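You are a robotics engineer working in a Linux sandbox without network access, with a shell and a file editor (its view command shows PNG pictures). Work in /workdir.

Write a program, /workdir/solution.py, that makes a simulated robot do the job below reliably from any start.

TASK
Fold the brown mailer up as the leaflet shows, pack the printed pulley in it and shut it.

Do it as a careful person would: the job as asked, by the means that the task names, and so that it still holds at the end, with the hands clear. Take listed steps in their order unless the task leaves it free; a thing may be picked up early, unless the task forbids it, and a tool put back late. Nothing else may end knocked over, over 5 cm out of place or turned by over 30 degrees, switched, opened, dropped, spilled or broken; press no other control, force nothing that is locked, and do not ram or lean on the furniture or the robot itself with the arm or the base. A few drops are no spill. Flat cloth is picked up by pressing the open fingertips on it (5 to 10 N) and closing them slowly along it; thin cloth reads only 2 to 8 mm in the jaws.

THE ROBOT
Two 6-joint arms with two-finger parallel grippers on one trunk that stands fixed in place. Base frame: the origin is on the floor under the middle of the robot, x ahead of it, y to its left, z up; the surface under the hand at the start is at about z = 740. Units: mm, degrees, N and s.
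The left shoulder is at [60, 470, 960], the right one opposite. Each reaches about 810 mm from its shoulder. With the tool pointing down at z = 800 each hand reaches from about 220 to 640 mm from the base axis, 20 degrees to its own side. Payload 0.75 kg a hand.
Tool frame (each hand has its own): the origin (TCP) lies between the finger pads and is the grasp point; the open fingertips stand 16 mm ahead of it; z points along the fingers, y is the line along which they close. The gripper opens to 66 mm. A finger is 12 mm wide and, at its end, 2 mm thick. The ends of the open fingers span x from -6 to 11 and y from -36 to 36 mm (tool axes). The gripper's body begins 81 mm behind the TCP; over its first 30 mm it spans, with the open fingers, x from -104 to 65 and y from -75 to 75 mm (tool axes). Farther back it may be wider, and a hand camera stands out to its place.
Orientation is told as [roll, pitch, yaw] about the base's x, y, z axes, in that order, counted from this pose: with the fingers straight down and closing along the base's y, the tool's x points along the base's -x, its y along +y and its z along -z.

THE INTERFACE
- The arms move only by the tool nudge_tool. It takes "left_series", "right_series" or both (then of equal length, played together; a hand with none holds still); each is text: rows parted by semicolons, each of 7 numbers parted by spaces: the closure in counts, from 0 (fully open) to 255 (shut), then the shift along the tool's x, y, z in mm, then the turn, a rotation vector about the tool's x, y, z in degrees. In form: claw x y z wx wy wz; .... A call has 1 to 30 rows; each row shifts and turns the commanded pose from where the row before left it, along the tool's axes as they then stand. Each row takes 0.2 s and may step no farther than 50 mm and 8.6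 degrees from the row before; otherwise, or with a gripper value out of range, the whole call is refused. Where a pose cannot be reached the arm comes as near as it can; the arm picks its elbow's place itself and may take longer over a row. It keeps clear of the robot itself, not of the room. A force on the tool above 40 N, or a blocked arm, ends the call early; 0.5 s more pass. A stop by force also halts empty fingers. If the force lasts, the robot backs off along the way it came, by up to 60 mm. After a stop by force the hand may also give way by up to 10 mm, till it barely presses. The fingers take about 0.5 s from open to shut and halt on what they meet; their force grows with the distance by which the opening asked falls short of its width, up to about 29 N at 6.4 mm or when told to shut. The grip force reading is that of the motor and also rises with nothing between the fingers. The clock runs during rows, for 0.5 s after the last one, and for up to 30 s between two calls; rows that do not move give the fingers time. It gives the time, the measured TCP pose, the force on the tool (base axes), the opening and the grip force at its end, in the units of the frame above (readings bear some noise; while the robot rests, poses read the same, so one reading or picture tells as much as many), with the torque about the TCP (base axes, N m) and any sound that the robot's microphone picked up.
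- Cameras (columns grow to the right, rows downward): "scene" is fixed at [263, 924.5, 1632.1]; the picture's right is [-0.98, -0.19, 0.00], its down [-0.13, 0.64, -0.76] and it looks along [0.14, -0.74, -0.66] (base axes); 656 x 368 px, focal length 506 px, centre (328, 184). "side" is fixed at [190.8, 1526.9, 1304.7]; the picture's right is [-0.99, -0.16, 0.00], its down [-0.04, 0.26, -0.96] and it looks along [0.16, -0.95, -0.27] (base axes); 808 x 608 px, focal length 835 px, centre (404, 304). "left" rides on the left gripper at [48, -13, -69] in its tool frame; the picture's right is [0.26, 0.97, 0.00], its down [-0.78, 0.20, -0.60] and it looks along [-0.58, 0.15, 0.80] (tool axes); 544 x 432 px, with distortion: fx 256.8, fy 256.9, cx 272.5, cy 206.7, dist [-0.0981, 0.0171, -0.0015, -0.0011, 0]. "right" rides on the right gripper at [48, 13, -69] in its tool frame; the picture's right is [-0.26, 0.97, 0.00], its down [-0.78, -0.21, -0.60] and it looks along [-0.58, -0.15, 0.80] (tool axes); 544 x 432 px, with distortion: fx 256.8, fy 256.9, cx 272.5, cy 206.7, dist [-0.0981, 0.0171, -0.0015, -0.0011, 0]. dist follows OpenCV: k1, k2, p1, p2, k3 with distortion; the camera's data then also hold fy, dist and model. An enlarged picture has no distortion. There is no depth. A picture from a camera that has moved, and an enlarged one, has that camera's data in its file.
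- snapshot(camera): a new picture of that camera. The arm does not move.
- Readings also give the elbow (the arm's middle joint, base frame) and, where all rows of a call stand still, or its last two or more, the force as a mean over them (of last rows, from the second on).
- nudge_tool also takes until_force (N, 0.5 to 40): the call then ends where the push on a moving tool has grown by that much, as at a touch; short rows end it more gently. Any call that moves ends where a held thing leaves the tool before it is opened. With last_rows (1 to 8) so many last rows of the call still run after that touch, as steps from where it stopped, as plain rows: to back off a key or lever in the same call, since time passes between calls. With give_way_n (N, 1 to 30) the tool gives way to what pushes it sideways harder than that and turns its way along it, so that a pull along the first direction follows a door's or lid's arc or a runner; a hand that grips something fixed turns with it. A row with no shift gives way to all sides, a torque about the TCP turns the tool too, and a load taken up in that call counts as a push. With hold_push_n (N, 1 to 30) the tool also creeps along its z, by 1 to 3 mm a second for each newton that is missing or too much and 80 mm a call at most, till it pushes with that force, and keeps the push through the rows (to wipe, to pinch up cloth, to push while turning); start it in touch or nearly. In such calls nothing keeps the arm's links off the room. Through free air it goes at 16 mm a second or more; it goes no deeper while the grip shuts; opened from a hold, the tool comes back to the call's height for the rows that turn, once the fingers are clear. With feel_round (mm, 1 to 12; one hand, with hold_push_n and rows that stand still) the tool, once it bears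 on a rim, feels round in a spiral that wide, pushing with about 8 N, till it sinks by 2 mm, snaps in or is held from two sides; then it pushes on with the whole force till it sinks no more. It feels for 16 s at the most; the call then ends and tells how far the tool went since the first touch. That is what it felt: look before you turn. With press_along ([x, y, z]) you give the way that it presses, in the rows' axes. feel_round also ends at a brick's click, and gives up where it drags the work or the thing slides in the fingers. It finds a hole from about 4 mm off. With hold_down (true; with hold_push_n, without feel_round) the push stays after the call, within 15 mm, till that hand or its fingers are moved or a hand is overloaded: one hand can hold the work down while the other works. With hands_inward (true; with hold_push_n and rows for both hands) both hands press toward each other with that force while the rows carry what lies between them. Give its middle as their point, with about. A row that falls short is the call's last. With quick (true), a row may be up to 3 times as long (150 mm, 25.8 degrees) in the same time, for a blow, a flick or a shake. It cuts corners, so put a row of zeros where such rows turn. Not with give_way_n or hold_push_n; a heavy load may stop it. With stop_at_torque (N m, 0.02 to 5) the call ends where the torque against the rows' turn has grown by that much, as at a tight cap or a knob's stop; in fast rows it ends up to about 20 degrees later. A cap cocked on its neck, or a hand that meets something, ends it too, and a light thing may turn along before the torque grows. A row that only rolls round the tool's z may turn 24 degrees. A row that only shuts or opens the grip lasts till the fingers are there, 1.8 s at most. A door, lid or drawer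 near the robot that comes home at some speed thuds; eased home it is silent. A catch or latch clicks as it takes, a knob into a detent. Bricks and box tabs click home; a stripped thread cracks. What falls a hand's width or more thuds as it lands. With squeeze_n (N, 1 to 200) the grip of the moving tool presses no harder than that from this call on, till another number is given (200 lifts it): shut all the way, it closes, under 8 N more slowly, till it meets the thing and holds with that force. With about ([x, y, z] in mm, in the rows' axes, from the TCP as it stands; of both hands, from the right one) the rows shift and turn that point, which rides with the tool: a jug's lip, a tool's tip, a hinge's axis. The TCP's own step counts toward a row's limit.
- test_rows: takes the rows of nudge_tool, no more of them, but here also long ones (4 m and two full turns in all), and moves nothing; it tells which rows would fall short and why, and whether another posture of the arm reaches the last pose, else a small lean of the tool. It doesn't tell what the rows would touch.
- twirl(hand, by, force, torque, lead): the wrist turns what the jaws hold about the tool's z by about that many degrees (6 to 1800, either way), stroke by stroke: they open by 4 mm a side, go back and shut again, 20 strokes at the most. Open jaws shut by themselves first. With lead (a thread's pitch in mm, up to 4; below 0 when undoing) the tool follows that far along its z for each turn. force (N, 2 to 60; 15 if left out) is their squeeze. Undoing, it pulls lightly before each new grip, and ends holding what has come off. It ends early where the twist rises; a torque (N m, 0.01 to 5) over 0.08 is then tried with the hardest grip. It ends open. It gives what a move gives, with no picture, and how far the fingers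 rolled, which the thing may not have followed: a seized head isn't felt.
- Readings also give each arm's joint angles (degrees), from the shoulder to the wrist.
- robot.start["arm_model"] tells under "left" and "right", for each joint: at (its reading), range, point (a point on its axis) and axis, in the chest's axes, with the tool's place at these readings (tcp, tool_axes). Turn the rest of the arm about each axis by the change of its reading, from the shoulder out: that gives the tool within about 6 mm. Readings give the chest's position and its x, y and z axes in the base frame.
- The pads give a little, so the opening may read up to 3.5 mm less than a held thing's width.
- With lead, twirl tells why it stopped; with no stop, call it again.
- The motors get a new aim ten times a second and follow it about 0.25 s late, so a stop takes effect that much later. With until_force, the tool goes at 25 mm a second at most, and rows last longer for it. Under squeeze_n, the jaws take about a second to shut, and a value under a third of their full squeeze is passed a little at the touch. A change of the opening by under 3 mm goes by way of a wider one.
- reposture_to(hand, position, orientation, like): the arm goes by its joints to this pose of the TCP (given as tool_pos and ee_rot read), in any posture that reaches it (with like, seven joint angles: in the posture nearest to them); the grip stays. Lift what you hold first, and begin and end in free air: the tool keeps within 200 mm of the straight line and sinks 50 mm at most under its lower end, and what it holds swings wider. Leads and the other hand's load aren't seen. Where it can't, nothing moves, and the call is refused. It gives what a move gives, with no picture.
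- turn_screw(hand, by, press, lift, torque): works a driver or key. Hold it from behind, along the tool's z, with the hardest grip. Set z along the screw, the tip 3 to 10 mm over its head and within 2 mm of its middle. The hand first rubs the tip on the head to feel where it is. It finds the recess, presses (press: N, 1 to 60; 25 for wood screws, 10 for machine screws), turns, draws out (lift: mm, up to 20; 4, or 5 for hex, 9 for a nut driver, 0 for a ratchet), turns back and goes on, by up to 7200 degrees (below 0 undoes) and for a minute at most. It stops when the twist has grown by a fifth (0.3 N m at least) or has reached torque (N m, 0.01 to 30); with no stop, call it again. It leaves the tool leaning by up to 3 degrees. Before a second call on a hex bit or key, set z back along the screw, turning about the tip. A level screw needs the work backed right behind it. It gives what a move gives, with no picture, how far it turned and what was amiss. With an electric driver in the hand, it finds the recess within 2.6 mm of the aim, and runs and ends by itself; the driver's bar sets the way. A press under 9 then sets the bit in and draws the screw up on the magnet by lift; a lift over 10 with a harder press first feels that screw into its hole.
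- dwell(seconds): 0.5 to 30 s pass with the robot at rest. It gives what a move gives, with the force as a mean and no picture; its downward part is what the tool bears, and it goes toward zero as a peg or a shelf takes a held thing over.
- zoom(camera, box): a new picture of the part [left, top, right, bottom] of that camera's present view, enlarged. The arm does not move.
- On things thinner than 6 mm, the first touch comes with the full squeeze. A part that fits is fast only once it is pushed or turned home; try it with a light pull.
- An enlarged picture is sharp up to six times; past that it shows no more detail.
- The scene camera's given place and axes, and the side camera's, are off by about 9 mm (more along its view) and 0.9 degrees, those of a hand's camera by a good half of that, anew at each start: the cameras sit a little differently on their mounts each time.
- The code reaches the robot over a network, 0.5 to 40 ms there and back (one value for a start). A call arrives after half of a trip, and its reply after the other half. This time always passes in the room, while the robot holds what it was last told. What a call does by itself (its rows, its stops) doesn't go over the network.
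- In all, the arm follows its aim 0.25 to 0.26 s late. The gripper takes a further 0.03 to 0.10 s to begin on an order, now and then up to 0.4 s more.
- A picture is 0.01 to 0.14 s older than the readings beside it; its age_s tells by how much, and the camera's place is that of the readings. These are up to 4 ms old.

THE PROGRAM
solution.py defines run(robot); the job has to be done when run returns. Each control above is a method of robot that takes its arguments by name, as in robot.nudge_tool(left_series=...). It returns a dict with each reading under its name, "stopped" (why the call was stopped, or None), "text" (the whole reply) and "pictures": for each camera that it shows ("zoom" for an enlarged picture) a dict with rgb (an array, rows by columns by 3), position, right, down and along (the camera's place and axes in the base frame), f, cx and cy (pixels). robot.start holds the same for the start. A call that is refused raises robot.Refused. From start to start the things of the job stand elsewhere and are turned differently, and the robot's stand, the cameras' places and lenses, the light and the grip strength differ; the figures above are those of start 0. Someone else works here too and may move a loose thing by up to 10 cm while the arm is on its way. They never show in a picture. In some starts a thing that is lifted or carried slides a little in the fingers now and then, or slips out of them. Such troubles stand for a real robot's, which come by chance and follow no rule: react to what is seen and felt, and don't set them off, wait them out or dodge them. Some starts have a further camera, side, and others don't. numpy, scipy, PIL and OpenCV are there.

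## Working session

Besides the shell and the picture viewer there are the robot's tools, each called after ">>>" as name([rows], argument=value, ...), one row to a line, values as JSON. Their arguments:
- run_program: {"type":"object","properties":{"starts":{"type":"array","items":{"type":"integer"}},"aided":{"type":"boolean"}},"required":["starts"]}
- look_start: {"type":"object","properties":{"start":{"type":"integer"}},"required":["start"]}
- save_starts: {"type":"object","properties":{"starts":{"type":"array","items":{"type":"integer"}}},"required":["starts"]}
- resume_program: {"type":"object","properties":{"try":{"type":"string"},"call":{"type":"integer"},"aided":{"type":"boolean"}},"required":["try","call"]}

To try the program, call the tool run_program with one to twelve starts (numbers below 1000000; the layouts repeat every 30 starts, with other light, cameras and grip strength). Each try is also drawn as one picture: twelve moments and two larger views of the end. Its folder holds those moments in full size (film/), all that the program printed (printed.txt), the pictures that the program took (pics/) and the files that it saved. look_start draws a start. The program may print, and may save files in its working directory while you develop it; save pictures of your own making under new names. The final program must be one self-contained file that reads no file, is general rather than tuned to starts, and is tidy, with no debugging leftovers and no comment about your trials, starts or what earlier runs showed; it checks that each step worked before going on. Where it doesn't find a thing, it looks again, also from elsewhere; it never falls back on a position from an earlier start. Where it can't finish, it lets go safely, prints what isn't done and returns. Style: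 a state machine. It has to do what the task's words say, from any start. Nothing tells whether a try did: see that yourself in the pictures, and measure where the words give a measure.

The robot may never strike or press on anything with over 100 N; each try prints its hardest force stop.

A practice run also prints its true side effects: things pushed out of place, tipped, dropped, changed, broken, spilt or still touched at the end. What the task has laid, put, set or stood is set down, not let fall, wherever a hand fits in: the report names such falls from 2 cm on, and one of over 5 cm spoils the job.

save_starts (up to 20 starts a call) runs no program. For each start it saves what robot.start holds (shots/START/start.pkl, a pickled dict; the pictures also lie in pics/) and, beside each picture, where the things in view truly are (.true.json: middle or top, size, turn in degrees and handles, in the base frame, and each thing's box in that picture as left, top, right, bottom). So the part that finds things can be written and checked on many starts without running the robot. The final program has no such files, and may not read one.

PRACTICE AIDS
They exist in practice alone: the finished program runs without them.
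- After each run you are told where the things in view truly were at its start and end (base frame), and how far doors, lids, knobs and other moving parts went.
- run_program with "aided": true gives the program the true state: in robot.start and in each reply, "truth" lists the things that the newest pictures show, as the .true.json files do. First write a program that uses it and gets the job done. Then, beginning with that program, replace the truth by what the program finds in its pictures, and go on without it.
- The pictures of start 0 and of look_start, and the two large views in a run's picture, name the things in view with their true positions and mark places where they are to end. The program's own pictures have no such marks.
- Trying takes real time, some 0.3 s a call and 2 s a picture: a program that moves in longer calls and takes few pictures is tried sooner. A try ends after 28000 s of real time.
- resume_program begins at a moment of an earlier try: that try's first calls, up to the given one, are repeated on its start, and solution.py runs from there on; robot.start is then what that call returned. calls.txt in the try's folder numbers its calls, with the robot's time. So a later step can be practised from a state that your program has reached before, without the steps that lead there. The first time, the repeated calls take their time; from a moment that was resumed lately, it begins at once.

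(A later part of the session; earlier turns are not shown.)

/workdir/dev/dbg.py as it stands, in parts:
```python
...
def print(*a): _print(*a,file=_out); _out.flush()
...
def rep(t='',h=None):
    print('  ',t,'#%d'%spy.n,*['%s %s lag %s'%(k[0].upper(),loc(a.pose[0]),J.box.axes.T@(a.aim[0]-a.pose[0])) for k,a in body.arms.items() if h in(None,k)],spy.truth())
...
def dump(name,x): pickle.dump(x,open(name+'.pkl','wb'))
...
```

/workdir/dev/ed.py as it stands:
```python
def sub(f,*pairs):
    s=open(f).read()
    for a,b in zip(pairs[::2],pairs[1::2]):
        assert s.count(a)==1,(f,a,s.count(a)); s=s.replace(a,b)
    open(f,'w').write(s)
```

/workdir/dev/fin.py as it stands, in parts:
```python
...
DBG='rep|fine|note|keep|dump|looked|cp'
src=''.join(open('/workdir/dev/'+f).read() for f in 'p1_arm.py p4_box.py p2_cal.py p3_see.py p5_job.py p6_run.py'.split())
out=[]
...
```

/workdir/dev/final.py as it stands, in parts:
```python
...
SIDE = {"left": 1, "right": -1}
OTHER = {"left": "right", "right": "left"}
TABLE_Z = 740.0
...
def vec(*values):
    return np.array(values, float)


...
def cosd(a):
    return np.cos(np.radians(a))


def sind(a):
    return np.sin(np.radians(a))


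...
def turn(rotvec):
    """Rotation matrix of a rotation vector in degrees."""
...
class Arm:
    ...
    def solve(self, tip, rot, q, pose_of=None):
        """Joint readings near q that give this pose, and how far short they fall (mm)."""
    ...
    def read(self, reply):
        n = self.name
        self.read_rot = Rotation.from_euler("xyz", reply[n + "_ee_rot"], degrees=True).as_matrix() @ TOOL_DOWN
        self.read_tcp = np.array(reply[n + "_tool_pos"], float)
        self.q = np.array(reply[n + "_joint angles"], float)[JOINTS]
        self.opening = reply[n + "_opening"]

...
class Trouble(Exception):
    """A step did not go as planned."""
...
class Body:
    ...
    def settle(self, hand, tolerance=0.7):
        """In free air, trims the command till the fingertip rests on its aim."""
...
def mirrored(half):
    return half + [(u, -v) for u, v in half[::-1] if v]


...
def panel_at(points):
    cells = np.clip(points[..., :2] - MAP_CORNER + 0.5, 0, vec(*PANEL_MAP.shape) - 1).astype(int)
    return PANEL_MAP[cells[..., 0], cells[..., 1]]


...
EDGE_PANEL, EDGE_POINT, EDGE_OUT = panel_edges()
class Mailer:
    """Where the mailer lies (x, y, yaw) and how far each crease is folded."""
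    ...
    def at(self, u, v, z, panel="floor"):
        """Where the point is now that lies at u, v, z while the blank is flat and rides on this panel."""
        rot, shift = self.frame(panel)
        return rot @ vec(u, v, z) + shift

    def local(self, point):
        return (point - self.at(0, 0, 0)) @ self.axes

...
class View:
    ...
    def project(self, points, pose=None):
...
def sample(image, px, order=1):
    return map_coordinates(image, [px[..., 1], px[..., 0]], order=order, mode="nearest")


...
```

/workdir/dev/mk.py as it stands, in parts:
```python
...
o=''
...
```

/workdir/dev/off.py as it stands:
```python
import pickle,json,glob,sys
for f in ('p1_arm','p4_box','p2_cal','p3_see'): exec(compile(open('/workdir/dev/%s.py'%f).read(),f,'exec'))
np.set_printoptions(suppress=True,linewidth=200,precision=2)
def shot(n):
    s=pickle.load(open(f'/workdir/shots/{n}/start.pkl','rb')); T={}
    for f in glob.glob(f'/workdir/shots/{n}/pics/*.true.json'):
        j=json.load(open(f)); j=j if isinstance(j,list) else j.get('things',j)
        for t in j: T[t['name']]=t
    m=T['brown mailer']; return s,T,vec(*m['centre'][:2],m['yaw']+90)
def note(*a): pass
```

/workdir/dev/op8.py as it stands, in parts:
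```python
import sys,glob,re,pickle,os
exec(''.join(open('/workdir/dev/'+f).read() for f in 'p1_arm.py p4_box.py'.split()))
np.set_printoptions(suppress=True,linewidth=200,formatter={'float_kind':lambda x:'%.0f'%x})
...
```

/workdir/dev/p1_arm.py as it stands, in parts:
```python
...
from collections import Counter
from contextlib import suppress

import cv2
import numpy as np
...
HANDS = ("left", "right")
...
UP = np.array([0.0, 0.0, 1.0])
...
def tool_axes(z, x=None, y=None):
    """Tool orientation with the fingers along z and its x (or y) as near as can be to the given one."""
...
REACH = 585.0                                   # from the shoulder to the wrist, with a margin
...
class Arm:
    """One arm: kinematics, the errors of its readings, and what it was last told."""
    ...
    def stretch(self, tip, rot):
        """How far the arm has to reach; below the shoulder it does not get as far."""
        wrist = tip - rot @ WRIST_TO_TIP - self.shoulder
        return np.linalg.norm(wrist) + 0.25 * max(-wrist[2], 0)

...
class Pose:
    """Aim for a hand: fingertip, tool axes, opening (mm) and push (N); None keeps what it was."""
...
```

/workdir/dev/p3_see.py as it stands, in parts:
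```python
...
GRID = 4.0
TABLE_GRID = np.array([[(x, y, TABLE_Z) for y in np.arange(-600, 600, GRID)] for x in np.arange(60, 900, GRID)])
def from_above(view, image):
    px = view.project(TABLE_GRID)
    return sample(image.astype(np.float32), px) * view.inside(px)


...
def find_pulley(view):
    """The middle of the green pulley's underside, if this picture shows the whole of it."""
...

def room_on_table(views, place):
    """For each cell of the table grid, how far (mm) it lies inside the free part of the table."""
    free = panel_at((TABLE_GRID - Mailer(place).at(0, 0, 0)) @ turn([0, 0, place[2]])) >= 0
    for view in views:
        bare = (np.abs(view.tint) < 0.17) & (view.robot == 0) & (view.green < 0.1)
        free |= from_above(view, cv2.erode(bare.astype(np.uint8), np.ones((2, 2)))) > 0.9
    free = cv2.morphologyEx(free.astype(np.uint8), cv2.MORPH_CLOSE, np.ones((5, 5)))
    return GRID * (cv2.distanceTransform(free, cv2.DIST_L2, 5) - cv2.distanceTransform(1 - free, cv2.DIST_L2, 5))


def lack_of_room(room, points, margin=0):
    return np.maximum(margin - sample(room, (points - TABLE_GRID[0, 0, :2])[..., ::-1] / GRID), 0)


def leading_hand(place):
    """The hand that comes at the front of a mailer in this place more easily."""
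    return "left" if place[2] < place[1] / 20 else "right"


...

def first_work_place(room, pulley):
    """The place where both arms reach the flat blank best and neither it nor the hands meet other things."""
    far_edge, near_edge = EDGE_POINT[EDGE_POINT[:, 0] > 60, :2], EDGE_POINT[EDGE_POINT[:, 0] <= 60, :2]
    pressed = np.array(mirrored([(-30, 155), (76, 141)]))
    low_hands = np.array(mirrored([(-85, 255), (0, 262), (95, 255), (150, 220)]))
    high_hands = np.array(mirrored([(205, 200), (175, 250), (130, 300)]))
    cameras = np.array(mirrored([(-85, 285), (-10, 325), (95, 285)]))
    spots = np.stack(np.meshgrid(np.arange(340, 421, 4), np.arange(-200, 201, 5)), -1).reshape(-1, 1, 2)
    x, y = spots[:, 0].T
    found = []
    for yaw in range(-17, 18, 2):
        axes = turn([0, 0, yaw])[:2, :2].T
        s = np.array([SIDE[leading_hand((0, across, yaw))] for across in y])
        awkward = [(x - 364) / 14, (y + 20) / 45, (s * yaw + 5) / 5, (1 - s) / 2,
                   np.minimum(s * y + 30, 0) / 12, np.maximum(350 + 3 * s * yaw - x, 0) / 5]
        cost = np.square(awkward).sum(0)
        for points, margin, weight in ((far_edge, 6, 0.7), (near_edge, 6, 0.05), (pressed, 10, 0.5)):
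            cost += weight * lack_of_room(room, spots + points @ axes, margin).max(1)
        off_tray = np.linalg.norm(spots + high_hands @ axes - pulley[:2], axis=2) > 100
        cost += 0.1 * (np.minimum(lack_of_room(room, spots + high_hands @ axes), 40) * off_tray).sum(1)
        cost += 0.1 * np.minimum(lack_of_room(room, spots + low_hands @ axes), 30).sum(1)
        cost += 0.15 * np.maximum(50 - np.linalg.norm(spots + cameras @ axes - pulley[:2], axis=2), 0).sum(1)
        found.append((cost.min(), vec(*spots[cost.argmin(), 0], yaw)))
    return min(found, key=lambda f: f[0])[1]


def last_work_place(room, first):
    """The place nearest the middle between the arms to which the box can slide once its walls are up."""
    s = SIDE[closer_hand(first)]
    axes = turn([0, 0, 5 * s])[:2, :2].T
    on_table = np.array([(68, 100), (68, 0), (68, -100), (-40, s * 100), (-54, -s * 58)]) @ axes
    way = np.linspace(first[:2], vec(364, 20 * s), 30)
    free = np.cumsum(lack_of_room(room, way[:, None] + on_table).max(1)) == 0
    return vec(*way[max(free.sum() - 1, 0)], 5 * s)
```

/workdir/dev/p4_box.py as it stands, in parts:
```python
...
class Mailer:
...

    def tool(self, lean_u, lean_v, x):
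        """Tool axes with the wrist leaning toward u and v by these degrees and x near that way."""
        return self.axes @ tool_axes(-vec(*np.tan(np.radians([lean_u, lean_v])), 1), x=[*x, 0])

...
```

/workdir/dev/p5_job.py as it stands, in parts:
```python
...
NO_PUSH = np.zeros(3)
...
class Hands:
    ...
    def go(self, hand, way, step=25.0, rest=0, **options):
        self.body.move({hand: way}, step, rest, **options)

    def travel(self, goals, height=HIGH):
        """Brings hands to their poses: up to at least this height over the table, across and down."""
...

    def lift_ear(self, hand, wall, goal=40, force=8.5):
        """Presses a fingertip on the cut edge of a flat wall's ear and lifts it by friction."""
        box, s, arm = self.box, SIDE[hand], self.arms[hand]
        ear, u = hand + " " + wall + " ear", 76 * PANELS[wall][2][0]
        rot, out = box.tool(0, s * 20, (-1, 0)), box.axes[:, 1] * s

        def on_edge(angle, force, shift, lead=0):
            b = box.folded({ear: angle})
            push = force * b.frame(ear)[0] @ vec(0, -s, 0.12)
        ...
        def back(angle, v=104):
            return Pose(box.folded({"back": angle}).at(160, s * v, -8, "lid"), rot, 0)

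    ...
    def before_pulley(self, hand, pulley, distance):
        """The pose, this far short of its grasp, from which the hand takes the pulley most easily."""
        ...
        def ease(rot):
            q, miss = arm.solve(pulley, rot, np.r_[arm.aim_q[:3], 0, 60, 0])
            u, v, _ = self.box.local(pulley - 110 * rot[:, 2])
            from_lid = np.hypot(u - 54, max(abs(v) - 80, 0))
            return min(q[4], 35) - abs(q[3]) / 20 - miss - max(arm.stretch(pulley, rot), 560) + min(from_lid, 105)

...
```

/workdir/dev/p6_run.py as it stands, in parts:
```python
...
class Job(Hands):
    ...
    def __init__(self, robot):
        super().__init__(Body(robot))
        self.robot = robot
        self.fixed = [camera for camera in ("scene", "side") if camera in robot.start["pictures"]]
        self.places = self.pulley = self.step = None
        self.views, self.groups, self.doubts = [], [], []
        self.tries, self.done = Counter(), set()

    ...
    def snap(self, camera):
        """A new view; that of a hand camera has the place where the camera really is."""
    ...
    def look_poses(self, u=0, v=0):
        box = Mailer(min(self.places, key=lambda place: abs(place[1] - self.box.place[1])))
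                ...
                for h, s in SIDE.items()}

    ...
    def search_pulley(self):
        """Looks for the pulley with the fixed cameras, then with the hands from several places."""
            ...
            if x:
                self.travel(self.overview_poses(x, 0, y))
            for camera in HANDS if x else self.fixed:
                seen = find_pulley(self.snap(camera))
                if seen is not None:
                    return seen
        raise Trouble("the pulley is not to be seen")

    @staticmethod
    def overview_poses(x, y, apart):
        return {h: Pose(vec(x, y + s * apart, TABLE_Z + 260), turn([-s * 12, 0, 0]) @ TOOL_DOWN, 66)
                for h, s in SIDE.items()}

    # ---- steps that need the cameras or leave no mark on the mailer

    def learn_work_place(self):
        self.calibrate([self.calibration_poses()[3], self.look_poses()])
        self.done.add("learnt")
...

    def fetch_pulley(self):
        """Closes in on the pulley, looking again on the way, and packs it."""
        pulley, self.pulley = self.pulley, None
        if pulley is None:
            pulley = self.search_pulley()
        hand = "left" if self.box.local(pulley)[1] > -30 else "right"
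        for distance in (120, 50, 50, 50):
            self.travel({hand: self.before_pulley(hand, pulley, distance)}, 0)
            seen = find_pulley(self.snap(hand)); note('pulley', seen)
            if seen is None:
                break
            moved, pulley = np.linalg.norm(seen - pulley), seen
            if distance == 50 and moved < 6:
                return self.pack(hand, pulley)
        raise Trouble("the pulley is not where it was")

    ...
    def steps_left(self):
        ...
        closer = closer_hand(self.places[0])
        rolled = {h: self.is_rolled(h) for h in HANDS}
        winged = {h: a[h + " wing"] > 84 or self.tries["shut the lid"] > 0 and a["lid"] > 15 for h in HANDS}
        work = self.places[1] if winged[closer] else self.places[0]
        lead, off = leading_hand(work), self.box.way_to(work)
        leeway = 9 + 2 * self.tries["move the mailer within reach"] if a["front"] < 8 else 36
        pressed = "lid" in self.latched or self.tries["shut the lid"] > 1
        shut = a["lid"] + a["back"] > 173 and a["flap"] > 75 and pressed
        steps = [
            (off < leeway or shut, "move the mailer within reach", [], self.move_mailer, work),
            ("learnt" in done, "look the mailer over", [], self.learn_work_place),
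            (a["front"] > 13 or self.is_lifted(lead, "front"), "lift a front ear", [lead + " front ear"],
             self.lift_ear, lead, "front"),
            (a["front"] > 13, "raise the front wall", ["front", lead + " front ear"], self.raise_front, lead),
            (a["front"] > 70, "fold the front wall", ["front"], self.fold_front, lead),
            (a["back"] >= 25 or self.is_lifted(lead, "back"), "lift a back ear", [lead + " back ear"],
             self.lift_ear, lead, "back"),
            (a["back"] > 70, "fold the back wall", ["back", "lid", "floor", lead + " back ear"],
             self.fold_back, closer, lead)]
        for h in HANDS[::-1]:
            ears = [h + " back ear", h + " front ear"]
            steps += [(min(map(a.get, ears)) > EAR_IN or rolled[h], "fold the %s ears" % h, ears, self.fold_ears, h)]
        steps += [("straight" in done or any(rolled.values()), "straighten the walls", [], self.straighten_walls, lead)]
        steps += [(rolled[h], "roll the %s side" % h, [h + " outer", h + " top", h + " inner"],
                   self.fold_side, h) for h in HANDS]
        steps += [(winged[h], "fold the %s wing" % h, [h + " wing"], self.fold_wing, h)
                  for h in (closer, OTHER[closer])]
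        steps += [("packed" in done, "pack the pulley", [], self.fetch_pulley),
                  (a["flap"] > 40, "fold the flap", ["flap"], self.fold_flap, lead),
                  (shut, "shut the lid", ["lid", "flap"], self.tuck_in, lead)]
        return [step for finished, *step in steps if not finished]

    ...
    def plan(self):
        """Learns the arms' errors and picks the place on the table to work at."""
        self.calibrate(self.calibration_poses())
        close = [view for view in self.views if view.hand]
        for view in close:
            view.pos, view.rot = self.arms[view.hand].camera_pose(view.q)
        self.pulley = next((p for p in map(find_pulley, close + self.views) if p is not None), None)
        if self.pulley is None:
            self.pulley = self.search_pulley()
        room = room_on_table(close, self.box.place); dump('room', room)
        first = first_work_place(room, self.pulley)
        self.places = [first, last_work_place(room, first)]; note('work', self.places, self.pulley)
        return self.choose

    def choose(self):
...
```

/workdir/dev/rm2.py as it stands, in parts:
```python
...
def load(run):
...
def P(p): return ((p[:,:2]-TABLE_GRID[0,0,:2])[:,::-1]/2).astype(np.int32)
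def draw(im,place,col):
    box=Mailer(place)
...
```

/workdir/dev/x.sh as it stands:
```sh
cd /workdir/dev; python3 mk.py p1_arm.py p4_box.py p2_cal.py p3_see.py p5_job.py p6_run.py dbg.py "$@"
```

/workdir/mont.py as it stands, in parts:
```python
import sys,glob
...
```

View /workdir/pics/m.png

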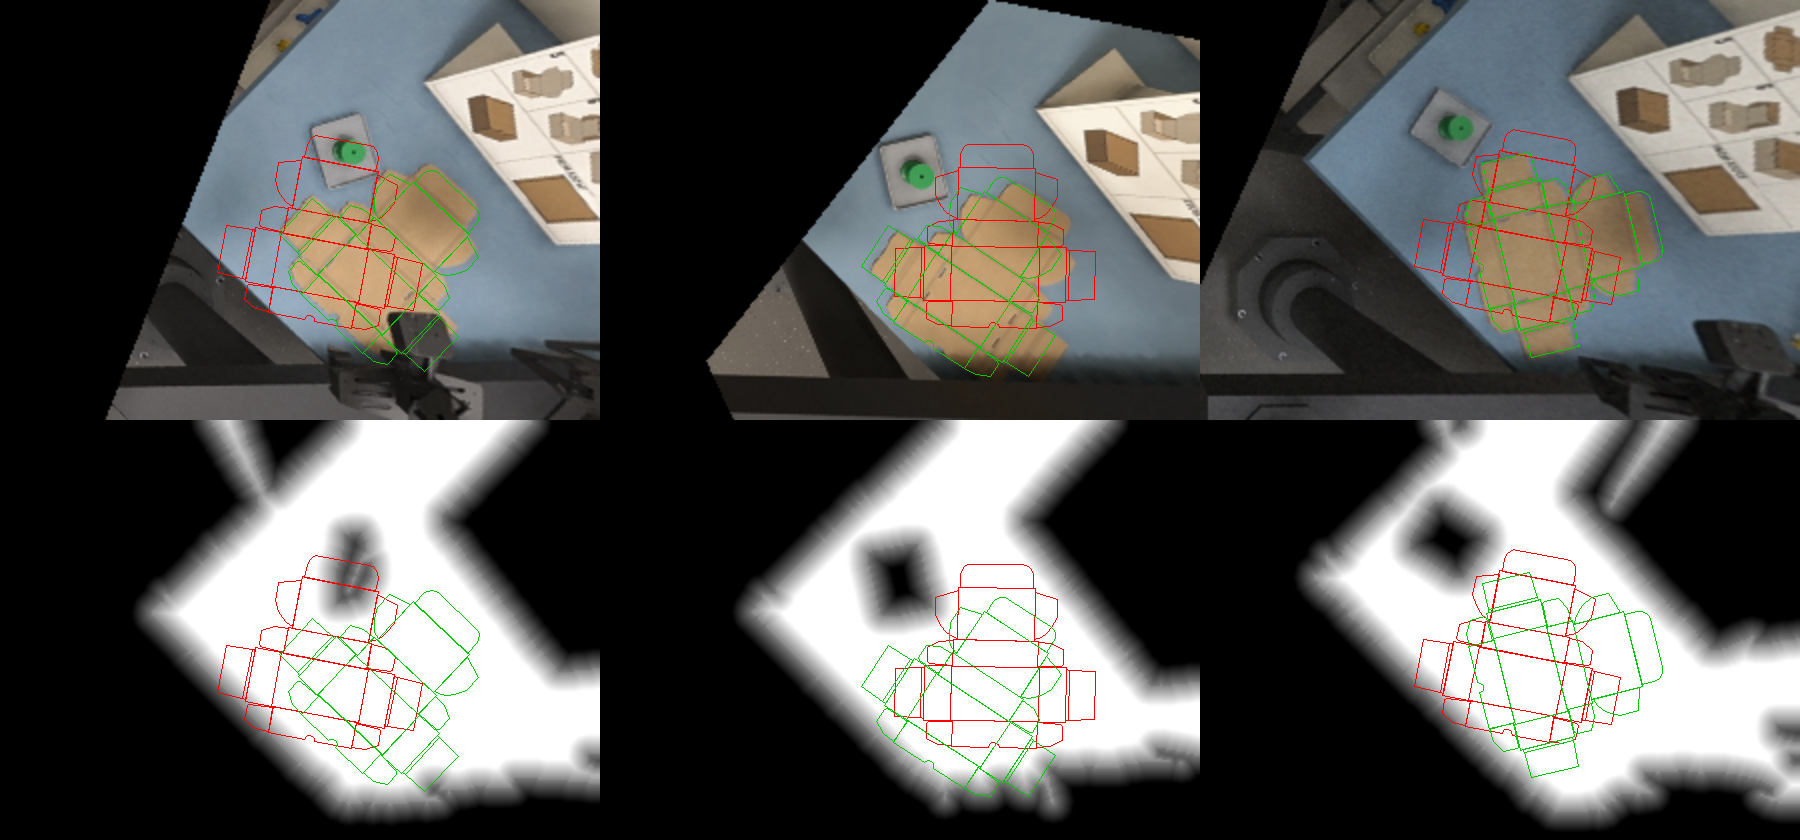

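```bash
cd /workdir; f=""; for r in 24 54 23; do f="$f $(ls runs/090_start$r/pics/*_left.png | tail -1) $(ls runs/090_start$r/pics/*_right.png | tail -1)"; done; python3 mont.py 3 600 $f
```

```text
(no output)
```

View /workdir/pics/m.png

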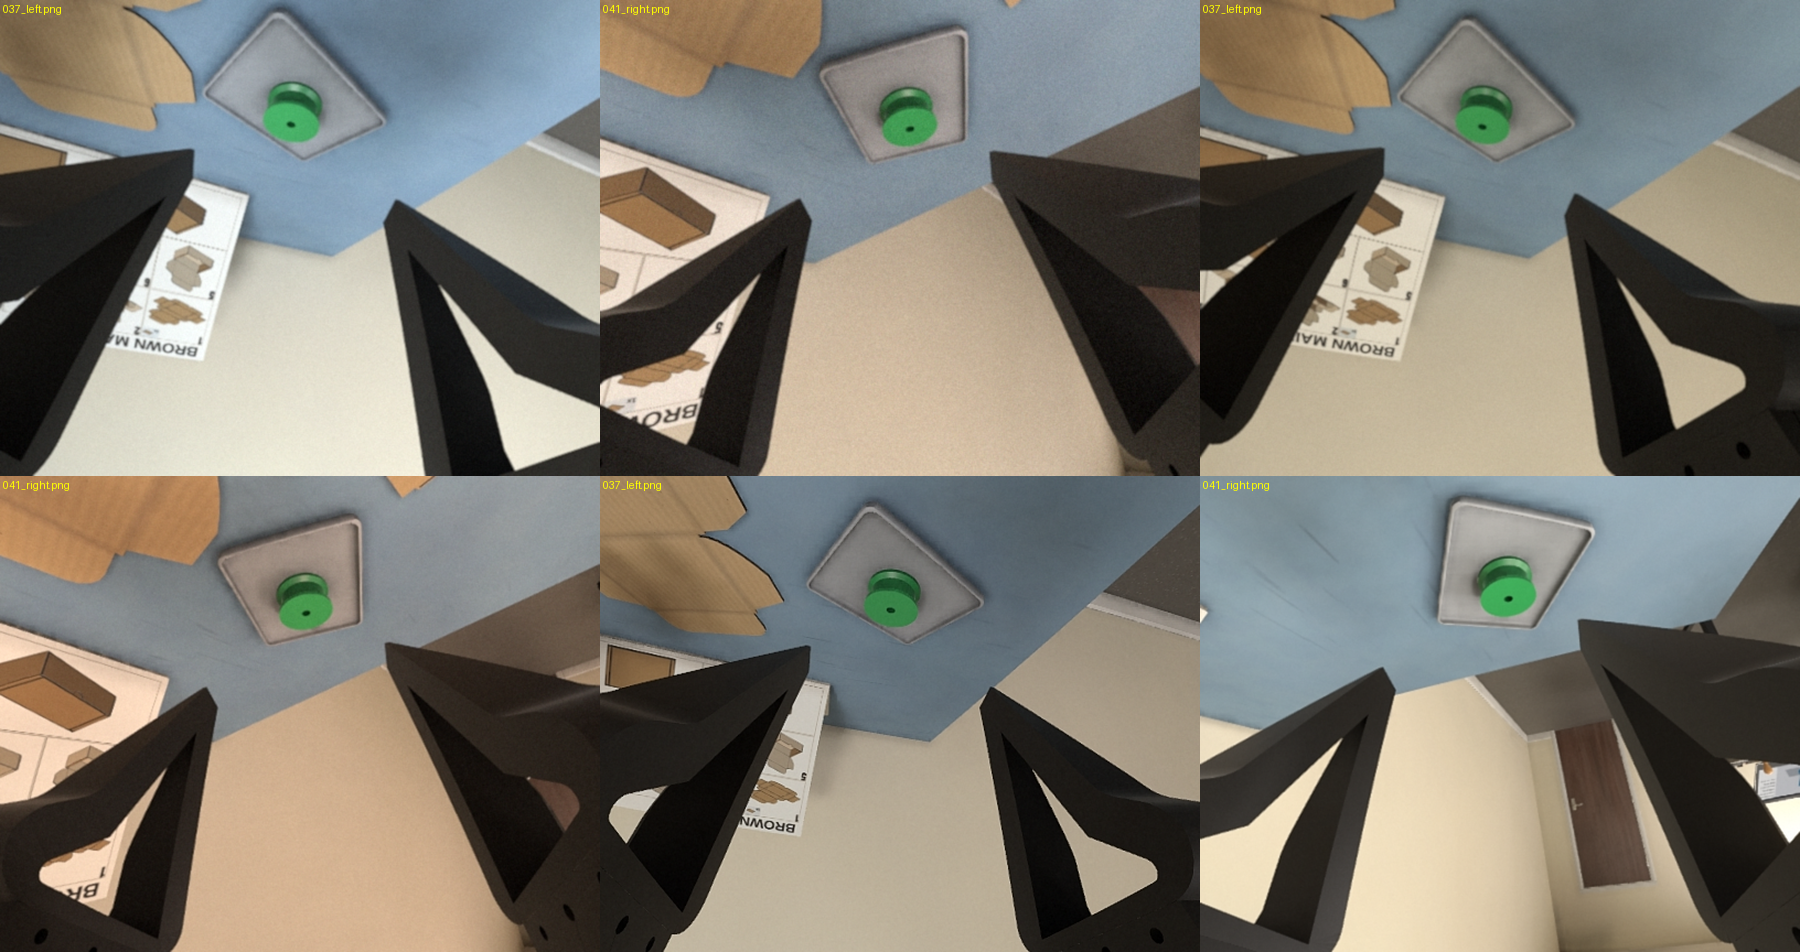

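```bash
cd /workdir/dev; cat ed.py; python3 - <<'E'
s=open('p3_see.py').read()
i=s.index('def room_on_table'); j=s.index('def lack_of_room'); k=s.index('def first_work_place'); l=s.index('def last_work_place')
tray='''TRAY_HALF, RIM_HEIGHT = vec(65, 55), 10.0
TRAY_OUT = np.repeat([(1, 0), (0, 1), (-1, 0), (0, -1)], 9, 0)
TRAY_EDGE = (TRAY_OUT + TRAY_OUT[:, ::-1] * np.tile(np.linspace(-0.85, 0.85, 9), 4)[:, None]) * TRAY_HALF


def laid_at(points, places):
    """Where these points of a thing lie on the table when it is at each of these places (x, y, yaw)."""
    places = np.asarray(places)[..., None, :]
    yaw = places[..., 2:]
    return places[..., :2] + cosd(yaw) * points + sind(yaw) * points[..., ::-1] * vec(-1, 1)


def off_tray(points, tray):
    """How far these points lie outside a tray in this place."""
    return (np.abs((points[..., :2] - tray[:2]) @ turn([0, 0, tray[2]])[:2, :2]) - TRAY_HALF).max(-1)


def places_around(place, shifts, turns):
    return place + np.stack(np.meshgrid(shifts, shifts, turns), -1).reshape(-1, 3)


def find_tray(view, guess):
    """The place near this one where the picture shows the outline of the grey tray, if it does."""
    for shifts, turns, width in ((np.arange(-42, 43, 6), np.arange(-90, 90, 6), 6), (*[np.arange(-6, 7)] * 2, 3)):
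        places = places_around(guess, shifts, turns)
        inner, outer = (laid_at(TRAY_EDGE + side * TRAY_OUT, places) for side in (-width, width))
        far_side = ((outer - inner) * (outer - view.pos[:2])).sum(-1, keepdims=True) > 0
        inner, outer = (sample(view.tint, view.project(np.concatenate([p, TABLE_Z + RIM_HEIGHT * far_side], -1)))
                        for p in (inner, outer))
        rise = (inner - outer) * (inner < 0.7)
        best = np.tanh(rise / 0.25).mean(1).argmax()
        guess = places[best]
    note('tray', guess, (rise[best] > 0.08).mean())
    return guess if (rise[best] > 0.08).mean() > 0.7 else None


def bare_table(views, place):
    """The cells of the table grid on which nothing lies but the flat blank."""
    free = panel_at((TABLE_GRID - Mailer(place).at(0, 0, 0)) @ turn([0, 0, place[2]])) >= 0
    for view in views:
        bare = (np.abs(view.tint) < 0.17) & (view.robot == 0) & (view.green < 0.1)
        free |= from_above(view, cv2.erode(bare.astype(np.uint8), np.ones((2, 2)))) > 0.9
    return free


def room_in(free):
    """For each cell of the table grid, how far (mm) it lies inside the free part of the table."""
    free = cv2.morphologyEx(free.astype(np.uint8), cv2.MORPH_CLOSE, np.ones((5, 5)))
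    return GRID * (cv2.distanceTransform(free, cv2.DIST_L2, 5) - cv2.distanceTransform(1 - free, cv2.DIST_L2, 5))


'''
first='''LOW_HANDS = np.array(mirrored([(-85, 255), (0, 262), (95, 255), (150, 220)]))   # where they work beside the blank


def first_work_place(room, start, pulley):
    """The place where the arms reach the flat blank best without meeting other things, and how awkward it is."""
    far_edge, near_edge = EDGE_POINT[EDGE_POINT[:, 0] > 60, :2], EDGE_POINT[EDGE_POINT[:, 0] <= 60, :2]
    pressed = np.array(mirrored([(-30, 155), (76, 141)]))
    high_hands = np.array(mirrored([(205, 200), (175, 250), (130, 300)]))
    cameras = np.array(mirrored([(-85, 285), (-10, 325), (95, 285)]))
    found = []

    def from_pulley(points, places):
        return np.linalg.norm(laid_at(points, places) - pulley[:2], axis=-1)

    for yaw in range(-17, 18, 2):
        places = np.stack(np.meshgrid(np.arange(340.0, 421, 4), np.arange(-200, 201, 5), yaw), -1).reshape(-1, 3)
        x, y, _ = places.T
        s = np.array([SIDE[leading_hand(place)] for place in places])
        awkward = [(x - 364) / 14, (y + 20) / 45, (s * yaw + 5) / 5, (1 - s) / 2,
                   np.minimum(s * y + 30, 0) / 12, np.maximum(350 + 3 * s * yaw - x, 0) / 5]
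        cost = np.square(awkward).sum(0)
        for points, margin, weight in ((far_edge, 6, 0.7), (near_edge, 6, 0.05), (pressed, 10, 0.5)):
            cost += weight * lack_of_room(room, laid_at(points, places), margin).max(1)
        beside_tray = from_pulley(high_hands, places) > 100
        cost += 0.1 * (np.minimum(lack_of_room(room, laid_at(high_hands, places)), 40) * beside_tray).sum(1)
        cost += 0.1 * np.minimum(lack_of_room(room, laid_at(LOW_HANDS, places)), 30).sum(1)
        cost += 0.15 * np.maximum(50 - from_pulley(cameras, places), 0).sum(1)
        passing = from_pulley(EDGE_POINT[::7, :2], np.linspace(start, places, 5)[1:]).min((0, 2))
        cost += 0.7 * np.maximum(TRAY_HALF.mean() - passing, 0)
        found.append((places[cost.argmin()], cost.min()))
    return min(found, key=lambda f: f[1])


def places_aside(room, tray, start, work):
    """Places to which the tray can slide, those first that leave the blank and the hands the most room."""
    blank = laid_at(EDGE_POINT[::3, :2], np.linspace(start, work, 6))
    hands, found = laid_at(LOW_HANDS, work), []
    for place in places_around(tray, np.arange(-285, 286, 15), range(-45, 46, 15)):
        way = np.linspace(tray, place, 7)[1:]
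        if lack_of_room(room, laid_at(TRAY_EDGE, way), 4).any() or min(off_tray(blank[0], p).min() for p in way) < -4:
            continue
        cost = np.linalg.norm((place - tray) * vec(1, 1, 3)) / 100 + 0.2 * max(25 - off_tray(blank, place).min(), 0)
        found.append((cost + 0.1 * np.maximum(10 - off_tray(hands, place), 0).sum(), place))
    return [place for _, place in sorted(found, key=lambda f: f[0])]


'''
s=s[:i]+tray+s[j:k]+first+s[l:]
open('p3_see.py','w').write(s)
E
cat > tr1.py <<'E'
__name__='x'; exec(open('/workdir/dev/rm2.py').read())
import time
def note(*a): print(*a)
ims=[]
for run in sorted(glob.glob('/workdir/runs/090*')):
    room,pulley,start,views=load(run.split('/')[-1])
    for v in views[-2:]:
        t=time.time(); p=find_pulley(v); tr=find_tray(v,vec(*p[:2],0)); print(run[-7:],v.hand,p,tr,'%.1f'%(time.time()-t))
E
python3 tr1.py
cat > tr2.py <<'E'
exec(open('/workdir/dev/off.py').read())
from multiprocessing import Pool
import time
def f(d):
    room=pickle.load(open(d+'/room.pkl','rb')); out=open(d+'/out.txt').read().split('\n'); w=[i for i,l in enumerate(out) if l.startswith('work')][0]
    pulley=vec(*map(float,out[w].rsplit('[',1)[1].strip(' ]\n').split()))
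    start=vec(*json.loads('['+[l for l in out[:w] if l.startswith('cal')][-1].split('[')[1].split(']')[0]+']'))
    t=time.time(); A,c=first_work_place(room,start,pulley); return int(d.split('start')[1])%30,'%d,%d,%d:%.1f'%(*A,c),time.time()-t
ds=[d[:-9] for d in sorted(glob.glob('/workdir/runs/*/room.pkl')) if int(d.split('/')[3][:3])>=70]
R=Pool(4).map(f,ds)
for k in sorted({r[0] for r in R}): print(k,*[r[1] for r in R if r[0]==k])
print(R[0][2])
E
python3 tr2.py
```

```text
def sub(f,*pairs):
    s=open(f).read()
    for a,b in zip(pairs[::2],pairs[1::2]):
        assert s.count(a)==1,(f,a,s.count(a)); s=s.replace(a,b)
    open(f,'w').write(s)
tray [568.52  -3.48  13.  ] 1.0
start23 left [568.52  -3.48 744.  ] [568.52  -3.48  13.  ] 0.1
tray [566.37  -4.03  14.  ] 1.0
start23 right [566.37  -3.03 744.  ] [566.37  -4.03  14.  ] 0.1
tray [588.8  -87.73  16.  ] 1.0
start24 left [588.8  -87.73 744.  ] [588.8  -87.73  16.  ] 0.1
tray [588.29 -89.15  15.  ] 1.0
start24 right [587.29 -89.15 744.  ] [588.29 -89.15  15.  ] 0.1
tray [647.38  93.38  56.  ] 1.0
start29 left [647.38  94.38 744.  ] [647.38  93.38  56.  ] 0.1
tray [641.16  93.97  56.  ] 0.8888888888888888
start29 right [641.16  93.97 744.  ] [641.16  93.97  56.  ] 0.1
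tray [588.39 -89.92  16.  ] 1.0
start54 left [588.39 -89.92 744.  ] [588.39 -89.92  16.  ] 0.1
tray [587.84 -89.12  16.  ] 1.0
start54 right [586.84 -89.12 744.  ] [587.84 -89.12  16.  ] 0.1
0 364,-20,-5:0.0 364,-20,-5:0.0 364,-20,-5:0.0 364,-20,-5:0.0 364,-20,-5:0.0
1 364,-20,-5:0.0 364,-20,-5:0.0 364,-20,-5:0.0 364,-20,-5:0.0
2 364,-20,-5:0.0 364,-30,-5:0.0
3 368,-20,-5:0.1 368,-20,-5:0.1
4 364,-20,-5:0.0 364,-20,-5:0.0
5 356,-20,-5:0.3
6 364,-20,-5:0.0
7 360,-170,-3:21.3 352,-175,-1:21.7 360,-165,-3:21.6 364,-165,-5:22.0 352,-175,-1:21.0
8 364,-35,-9:7.9 364,-35,-9:7.6 372,-35,-9:7.5
9 364,-20,-5:0.0 364,-20,-5:0.0
10 360,-30,-3:0.3 360,-35,-3:0.7 356,-35,-3:0.8
11 364,-20,-5:0.0 364,-20,-5:0.0
12 364,-20,-5:0.0
13 364,-20,-5:0.0
14 364,-20,-5:0.0 364,-20,-5:0.0
15 352,-30,-5:0.8
17 364,-30,-5:0.1
18 364,-35,-5:0.3 368,-35,-5:0.4 364,-35,-7:0.4
19 364,-20,-5:0.0 364,-20,-5:0.0
23 352,-190,-1:30.8
24 360,-30,-9:49.0 348,-200,-1:61.6
29 376,-35,-11:6.5
7.15329122543335
```

```bash
cd /workdir/dev; python3 - <<'E'
from ed import sub
s=open('p3_see.py').read()
l=s.index('def last_work_place')
grip='''def on_rim(grip, tray, height=7):
    _, point, rot = grip
    return Pose(vec(*laid_at(point, tray)[0], TABLE_Z + height), turn([0, 0, tray[2]]) @ rot)


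def rim_grip(arms, room, box, places):
    """The easiest grip on the tray's rim, if one serves at all these places and keeps off the box's upright lid."""
    found = []
    for hand, a, b, side, lean in product(HANDS, (1, -1), (1, -1), (0, 1), range(12, 45, 8)):
        along = vec(a * side, b * (1 - side), 0)
        grip = hand, vec(a, b) * (TRAY_HALF - 1.5) - 26 * along[:2], tool_axes(-along * sind(lean) - UP * cosd(lean), along)
        strain = []
        for pose in (on_rim(grip, place) for place in places):
            body = pose.tip - np.outer((120, 200), pose.rot[:, 2])
            u, v, _ = box.local(body).T
            strain += [arms[hand].stretch(pose.tip, pose.rot) - REACH, lack_of_room(room, body[:1, :2], 90)[0] - 40,
                       90 - np.hypot(u - 54, np.maximum(abs(v) - 80, 0)).min()]
        found.append((max(strain), grip))
    strain, grip = min(found, key=lambda f: f[0])
    return grip, strain


'''
s=s[:l]+grip+s[l:]
open('p3_see.py','w').write(s)
sub('p1_arm.py','from contextlib import suppress\n','from contextlib import suppress\nfrom itertools import product\n')
E
cat > tr3.py <<'E'
__name__='x'; exec(open('/workdir/dev/rm2.py').read())
import time
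S=shot(24)[0]; arms={h:Arm(h,S) for h in HANDS}
def plan(free,start,tray):
    t=time.time(); room=room_in(free)
    here=first_work_place(np.minimum(room,off_tray(TABLE_GRID,tray)-4),start,tray)
    ideal=first_work_place(room,start,vec(9999,0)); box=Mailer(last_work_place(room,ideal[0])); aside=None
    c=places_aside(room,tray,start,ideal[0]); t1=time.time()-t
    for n,p in enumerate(c[:1500]):
        grip,strain=rim_grip(arms,room,box,(tray,p))
        if strain<0: aside=p; break
    if aside is None: return room,here,None,None,None,'none'
    after=first_work_place(np.minimum(room,off_tray(TABLE_GRID,aside)-4),start,aside)
    return room,here,aside,grip,after,'ideal %s %.1f n %d/%d t %.0f %.0f'%(*ideal,n,len(c),t1,time.time()-t)
def picture(room,start,tray,here,aside,grip,after):
    im=cv2.resize(np.dstack([np.clip(128+room*6,0,255)]*3).astype(np.uint8),None,fx=2,fy=2); draw(im,(after or here)[0],(0,0,255)); draw(im,start,(0,200,0))
    for p,c in ((tray,(0,200,0)),(aside,(255,0,0))):
        if p is None: continue
        cv2.polylines(im,[P(laid_at(np.array([(1,1),(1,-1),(-1,-1),(-1,1)])*TRAY_HALF,p))],True,c,2)
        if grip: q=on_rim(grip,p); cv2.polylines(im,[P(np.array([q.tip,q.tip-215*q.rot[:,2],arms[grip[0]].shoulder]))],False,(200,0,200),2)
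    return im[::-1,::-1][20:,100:]
if sys.argv[1:]==['real']:
    ims=[]
    for run,yaw in (('090_start24',16),('090_start23',14),('086_start187',None),('087_start90008',None)):
        room,pulley,start,views=load(run); close=[v for v in views if v.hand][:16]
        if yaw is None: yaw=shot(int(run.split('start')[1])%30)[1]['printed pulley']['yaw']
        tray=vec(*pulley[:2],yaw); free=bare_table(close,start)|(off_tray(TABLE_GRID,tray)<20)
        room,here,aside,grip,after,txt=plan(free,start,tray); print(run,tray,here,aside,grip and (grip[0],np.degrees(np.arccos(-grip[2][2,2])).round()),after,txt)
        ims.append(picture(room,start,tray,here,aside,grip,after)); pickle.dump((free,start,tray),open('free_%s.pkl'%run,'wb'))
    cv2.imwrite('/workdir/pics/m.png',np.hstack(ims))
E
python3 tr3.py real
```

```text
090_start24 [590. -92.  16.] (array([ 344., -200.,   -1.]), np.float64(63.666258692369425)) [ 725. -122.    1.] ('right', np.float64(44.0)) (array([372., -35., -11.]), np.float64(5.986342861246911)) ideal [372. -35. -11.] 6.0 n 0/2188 t 8 12
090_start23 [571.  -6.  14.] (array([ 368., -180.,   -7.]), np.float64(33.5030715818192)) [ 706. -156.  -16.] ('right', np.float64(44.0)) (array([372., -35.,  -9.]), np.float64(5.202934615901907)) ideal [372. -35.  -9.] 5.2 n 54/2389 t 8 11
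086_start187 [535.  22. 121.] (array([ 364., -185.,   -3.]), np.float64(23.012530970834774)) [565.  67. 151.] ('left', np.float64(28.0)) (array([ 364., -130.,    3.]), np.float64(14.277126813881369)) ideal [ 368. -100.    3.] 12.7 n 883/1913 t 8 19
087_start90008 [ 593.  120. -162.] (array([ 368., -100.,    1.]), np.float64(8.488986435148746)) [ 653.  120. -162.] ('left', np.float64(28.0)) (array([372., -40., -11.]), np.float64(6.597964089562693)) ideal [372. -40. -11.] 6.6 n 0/2529 t 8 12
```

View /workdir/pics/m.png

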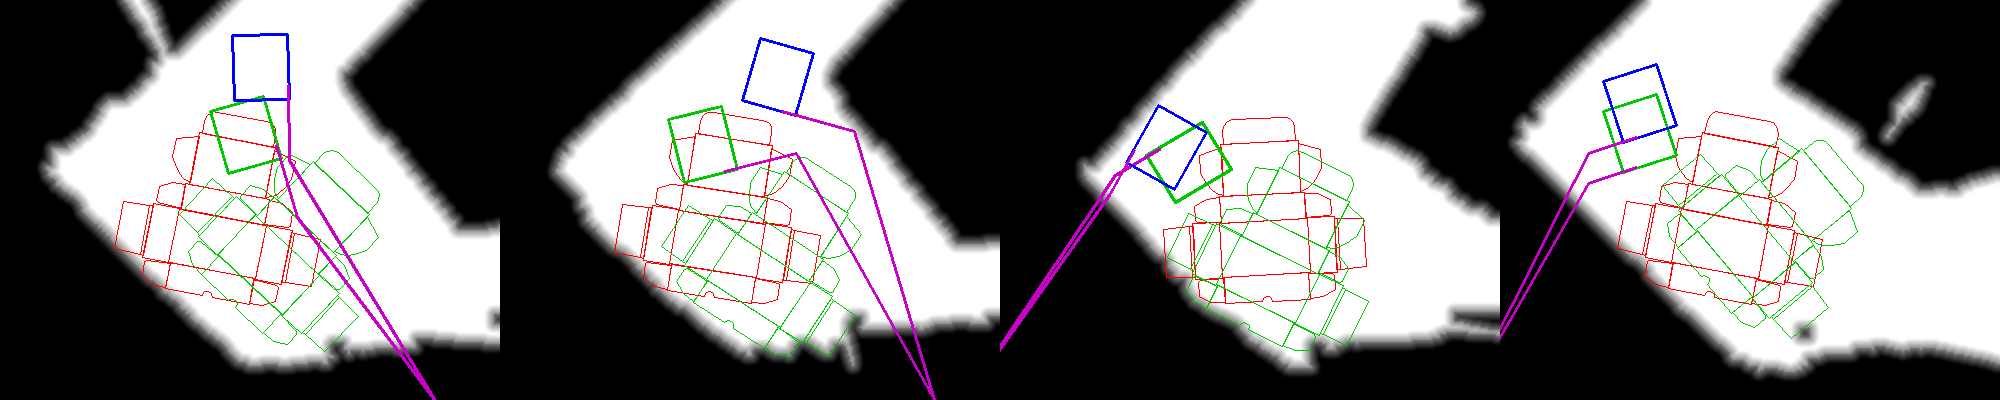

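```bash
cd /workdir/dev; python3 - <<'E'
from ed import sub
s=open('p3_see.py').read()
i=s.index('def on_rim'); l=s.index('def last_work_place')
grip='''def on_rim(grip, tray, height=7, opening=None):
    _, point, rot = grip
    return Pose(vec(*laid_at(point, tray)[0], TABLE_Z + height), turn([0, 0, tray[2]]) @ rot, opening)


def rim_grip(arms, room, box, places):
    """The grip on the tray's rim that serves best at all these places, and the reach or room (mm) that it lacks."""
    found = []
    for hand, a, b, side, lean in product(HANDS, (1, -1), (1, -1), (0, 1), range(12, 45, 8)):
        along, lacks = vec(a * side, b * (1 - side), 0), []
        rot = tool_axes(-along * sind(lean) - UP * cosd(lean), along)
        grip = hand, vec(a, b) * (TRAY_HALF - 1.5) - 26 * along[:2], rot
        for pose in (on_rim(grip, place) for place in places):
            body = pose.tip - np.outer((120, 200), pose.rot[:, 2])
            lacks += [arms[hand].stretch(pose.tip, pose.rot) - REACH, 90 - box.off_upright_lid(body),
                      lack_of_room(room, body[:, :2], 90)[0] - 40]
        found.append((grip, max(lacks)))
    return min(found, key=lambda f: f[1])


'''
s=s[:i]+s[l:].rstrip('\n')+'\n\n\n'+grip.rstrip('\n')+'\n'
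a=s.index('def places_aside'); b=s.index('def last_work_place'); c=s.index('def on_rim')
s=s[:a]+s[b:c]+s[a:b]+s[c:]
open('p3_see.py','w').write(s)
sub('p4_box.py','''    def tool(self, lean_u''','''    def off_upright_lid(self, points):
        """How far the nearest of these points lies from the upright lid, seen from above."""
        u, v, _ = self.local(points).T
        return np.hypot(u - 54, np.maximum(np.abs(v) - 80, 0)).min()

    def tool(self, lean_u''')
sub('p5_job.py','''            u, v, _ = self.box.local(pulley - 110 * rot[:, 2])
            from_lid = np.hypot(u - 54, max(abs(v) - 80, 0))
''','''            from_lid = self.box.off_upright_lid(pulley - np.outer((110, 220), rot[:, 2]))
''','''    def lift_ear(self''','''    def slide_tray(self, grip, start, goal):
        """Pinches the tray's rim and slides the tray over the table."""
        hand = grip[0]
        self.travel({hand: on_rim(grip, start, 35, 26)})
        self.go(hand, on_rim(grip, start, 20), 8)
        self.body.settle(hand, 1.0)
        self.go(hand, [on_rim(grip, start), Pose(push=-3 * UP)], 3); rep('floor', hand)
        self.go(hand, Pose(opening=0, push=-UP), rest=3); rep('rim %g' % self.arms[hand].opening, hand)
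        self.go(hand, [on_rim(grip, place) for place in np.linspace(start, goal, 7)[1:]], 8); rep('slid %g' % self.arms[hand].opening, hand)
        self.go(hand, Pose(opening=26, push=NO_PUSH), rest=3)
        self.go(hand, on_rim(grip, goal, 45), 10)

    def lift_ear(self''')
sub('p6_run.py','''        self.places = self.pulley = self.step = None
''','''        self.room = self.places = self.pulley = self.step = None
        self.tray, self.tray_goals = np.zeros(3), {}
''','''    @staticmethod
    def overview_poses''','''    def look_at_tray(self):
        """Sees from close by where the tray lies, and the pulley in it."""
        pulley, self.pulley = self.pulley, None
        if pulley is None:
            pulley = self.search_pulley()
        hand = self.hand_for(pulley)
        self.travel({hand: self.before_pulley(hand, pulley, 170)})
        view = self.snap(hand)
        pulley = find_pulley(view)
        tray = None if pulley is None else find_tray(view, vec(*pulley[:2], self.tray[2]))
        if tray is None:
            raise Trouble("the tray is not to be seen")
        self.pulley, self.tray = pulley, tray

    def hand_for(self, pulley):
        return "left" if pulley[1] > -55 else "right"

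    @staticmethod
    def overview_poses''','''    def fetch_pulley(self):''','''    def move_tray(self, whither):
        """Slides the tray "aside" or "back"; the goal is dropped once the tray is seen there."""
        goal = self.tray_goals[whither]
        self.look_at_tray()
        grip, lack = rim_grip(self.arms, self.room, Mailer(self.places[1]), (self.tray, goal)); note('grip', grip[:2], lack, goal)
        self.travel({OTHER[grip[0]]: self.look_poses()[OTHER[grip[0]]]})
        self.slide_tray(grip, self.tray, goal)
        self.pulley, self.tray = vec(*goal[:2], self.pulley[2]), goal
        self.look_at_tray()
        if np.linalg.norm(self.tray - goal) < 8 + 4 * self.tries["slide the tray " + whither]:
            del self.tray_goals[whither]

    def fetch_pulley(self):''','''        steps = [
''','''        steps = [
            ("aside" not in self.tray_goals, "slide the tray aside", [], self.move_tray, "aside"),
''','''        steps += [("packed" in done,''','''        steps += [("back" not in self.tray_goals, "slide the tray back", [], self.move_tray, "back"),
                  ("packed" in done,''','''        room = room_on_table(close, self.box.place); dump('room', room)
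        first = first_work_place(room, self.pulley)
        self.places = [first, last_work_place(room, first)]; note('work', self.places, self.pulley)
        return self.choose
''','''        free = bare_table(close, self.box.place); dump('room', room_in(free))
        first, awkward = first_work_place(room_in(free), self.box.place, self.pulley)
        if awkward > CRAMPED:
            first = self.plan_tray_moves(free, first, awkward)
        self.places = [first, last_work_place(room_in(free), first)]; note('work', self.places, self.pulley)
        return self.choose

    def plan_tray_moves(self, free, first, awkward):
        """Where that leaves much more room, plans to slide the tray aside and back. Gives the place to work at."""
        self.look_at_tray()
        start, room = self.box.place, room_in(free | (off_tray(TABLE_GRID, self.tray) < 20))
        best = first_work_place(room, start, vec(np.inf, 0))[0]
        box = Mailer(last_work_place(room, best))
        for aside in places_aside(room, self.tray, start, best):
            if rim_grip(self.arms, room, box, (self.tray, aside))[1] < 0:
                place, then = first_work_place(np.minimum(room, off_tray(TABLE_GRID, aside) - 4), start, aside); note('aside', aside, awkward, then)
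                if then < awkward - CRAMPED:
                    first, self.room, self.tray_goals = place, room, {"aside": aside, "back": self.tray}
                break
        return first
''')
E
cat > e15.py <<'E'
def exp():
    old=J.choose
    def choose():
        if 'aside' in J.tray_goals: return old()
        if 'back' in J.tray_goals and J.tries['slide the tray back']<3:
            J.tries['slide the tray back']+=1; J.step=[J.move_tray,'back']; note('STEP back'); return J.act
    J.choose=choose
    J.run(J.begin)
E
cat > tr4.py <<'E'
exec(open('/workdir/dev/off.py').read())
S=shot(24)[0]; arms={h:Arm(h,S) for h in HANDS}; box=Mailer(vec(364,-20,-5)); laid=box.tool(-33,0,(-1,0))
for p in ((533,20),(562,-2),(589,-88),(593,118),(644,92),(560,-45),(520,-60),(650,-40),(688,227),(296,298),(435,298),(494,281),(562,301)):
    pulley=vec(*p,744); hand='left' if box.local(pulley)[1]>-30 else 'right'; arm=arms[hand]; o=[]
    for pts in ((110,),(110,220),(110,300)):
        def ease(yaw):
            rot=turn([0,0,yaw])@laid; q,miss=arm.solve(pulley,rot,np.r_[arm.aim_q[:3],0,60,0])
            return min(q[4],35)-abs(q[3])/20-miss-max(arm.stretch(pulley,rot),560)+min(box.off_upright_lid(pulley-np.outer(pts,rot[:,2])),105)
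        y=max(range(-90,91,15),key=ease); rot=turn([0,0,y])@laid; o.append((y,round(arm.stretch(pulley,rot)),round(box.off_upright_lid(pulley-np.outer((110,220,330),rot[:,2])))))
    print(p,hand,o)
E
python3 tr4.py; sh x.sh e15.py
```

```text
(533, 20) left [(-75, 574, 101), (-75, 574, 101), (-75, 574, 101)]
(562, -2) left [(-45, 585, 70), (-60, 594, 101), (-60, 594, 101)]
(589, -88) right [(15, 561, 15), (60, 555, 137), (60, 555, 137)]
(593, 118) left [(0, 551, 79), (-60, 554, 185), (-60, 554, 185)]
(644, 92) left [(-30, 591, 158), (-30, 591, 158), (-30, 591, 158)]
(560, -45) left [(-60, 620, 85), (-60, 620, 85), (-60, 620, 85)]
(520, -60) left [(-45, 597, 20), (-60, 602, 45), (-30, 601, 1)]
(650, -40) left [(-30, 676, 78), (-30, 676, 78), (-45, 677, 118)]
(688, 227) left [(-15, 569, 252), (-15, 569, 252), (-15, 569, 252)]
(296, 298) left [(90, 374, 158), (90, 374, 158), (90, 374, 158)]
(435, 298) left [(90, 473, 64), (90, 473, 64), (60, 417, 133)]
(494, 281) left [(90, 530, 71), (90, 530, 71), (-90, 460, 295)]
(562, 301) left [(75, 548, 108), (75, 548, 108), (75, 548, 108)]
```

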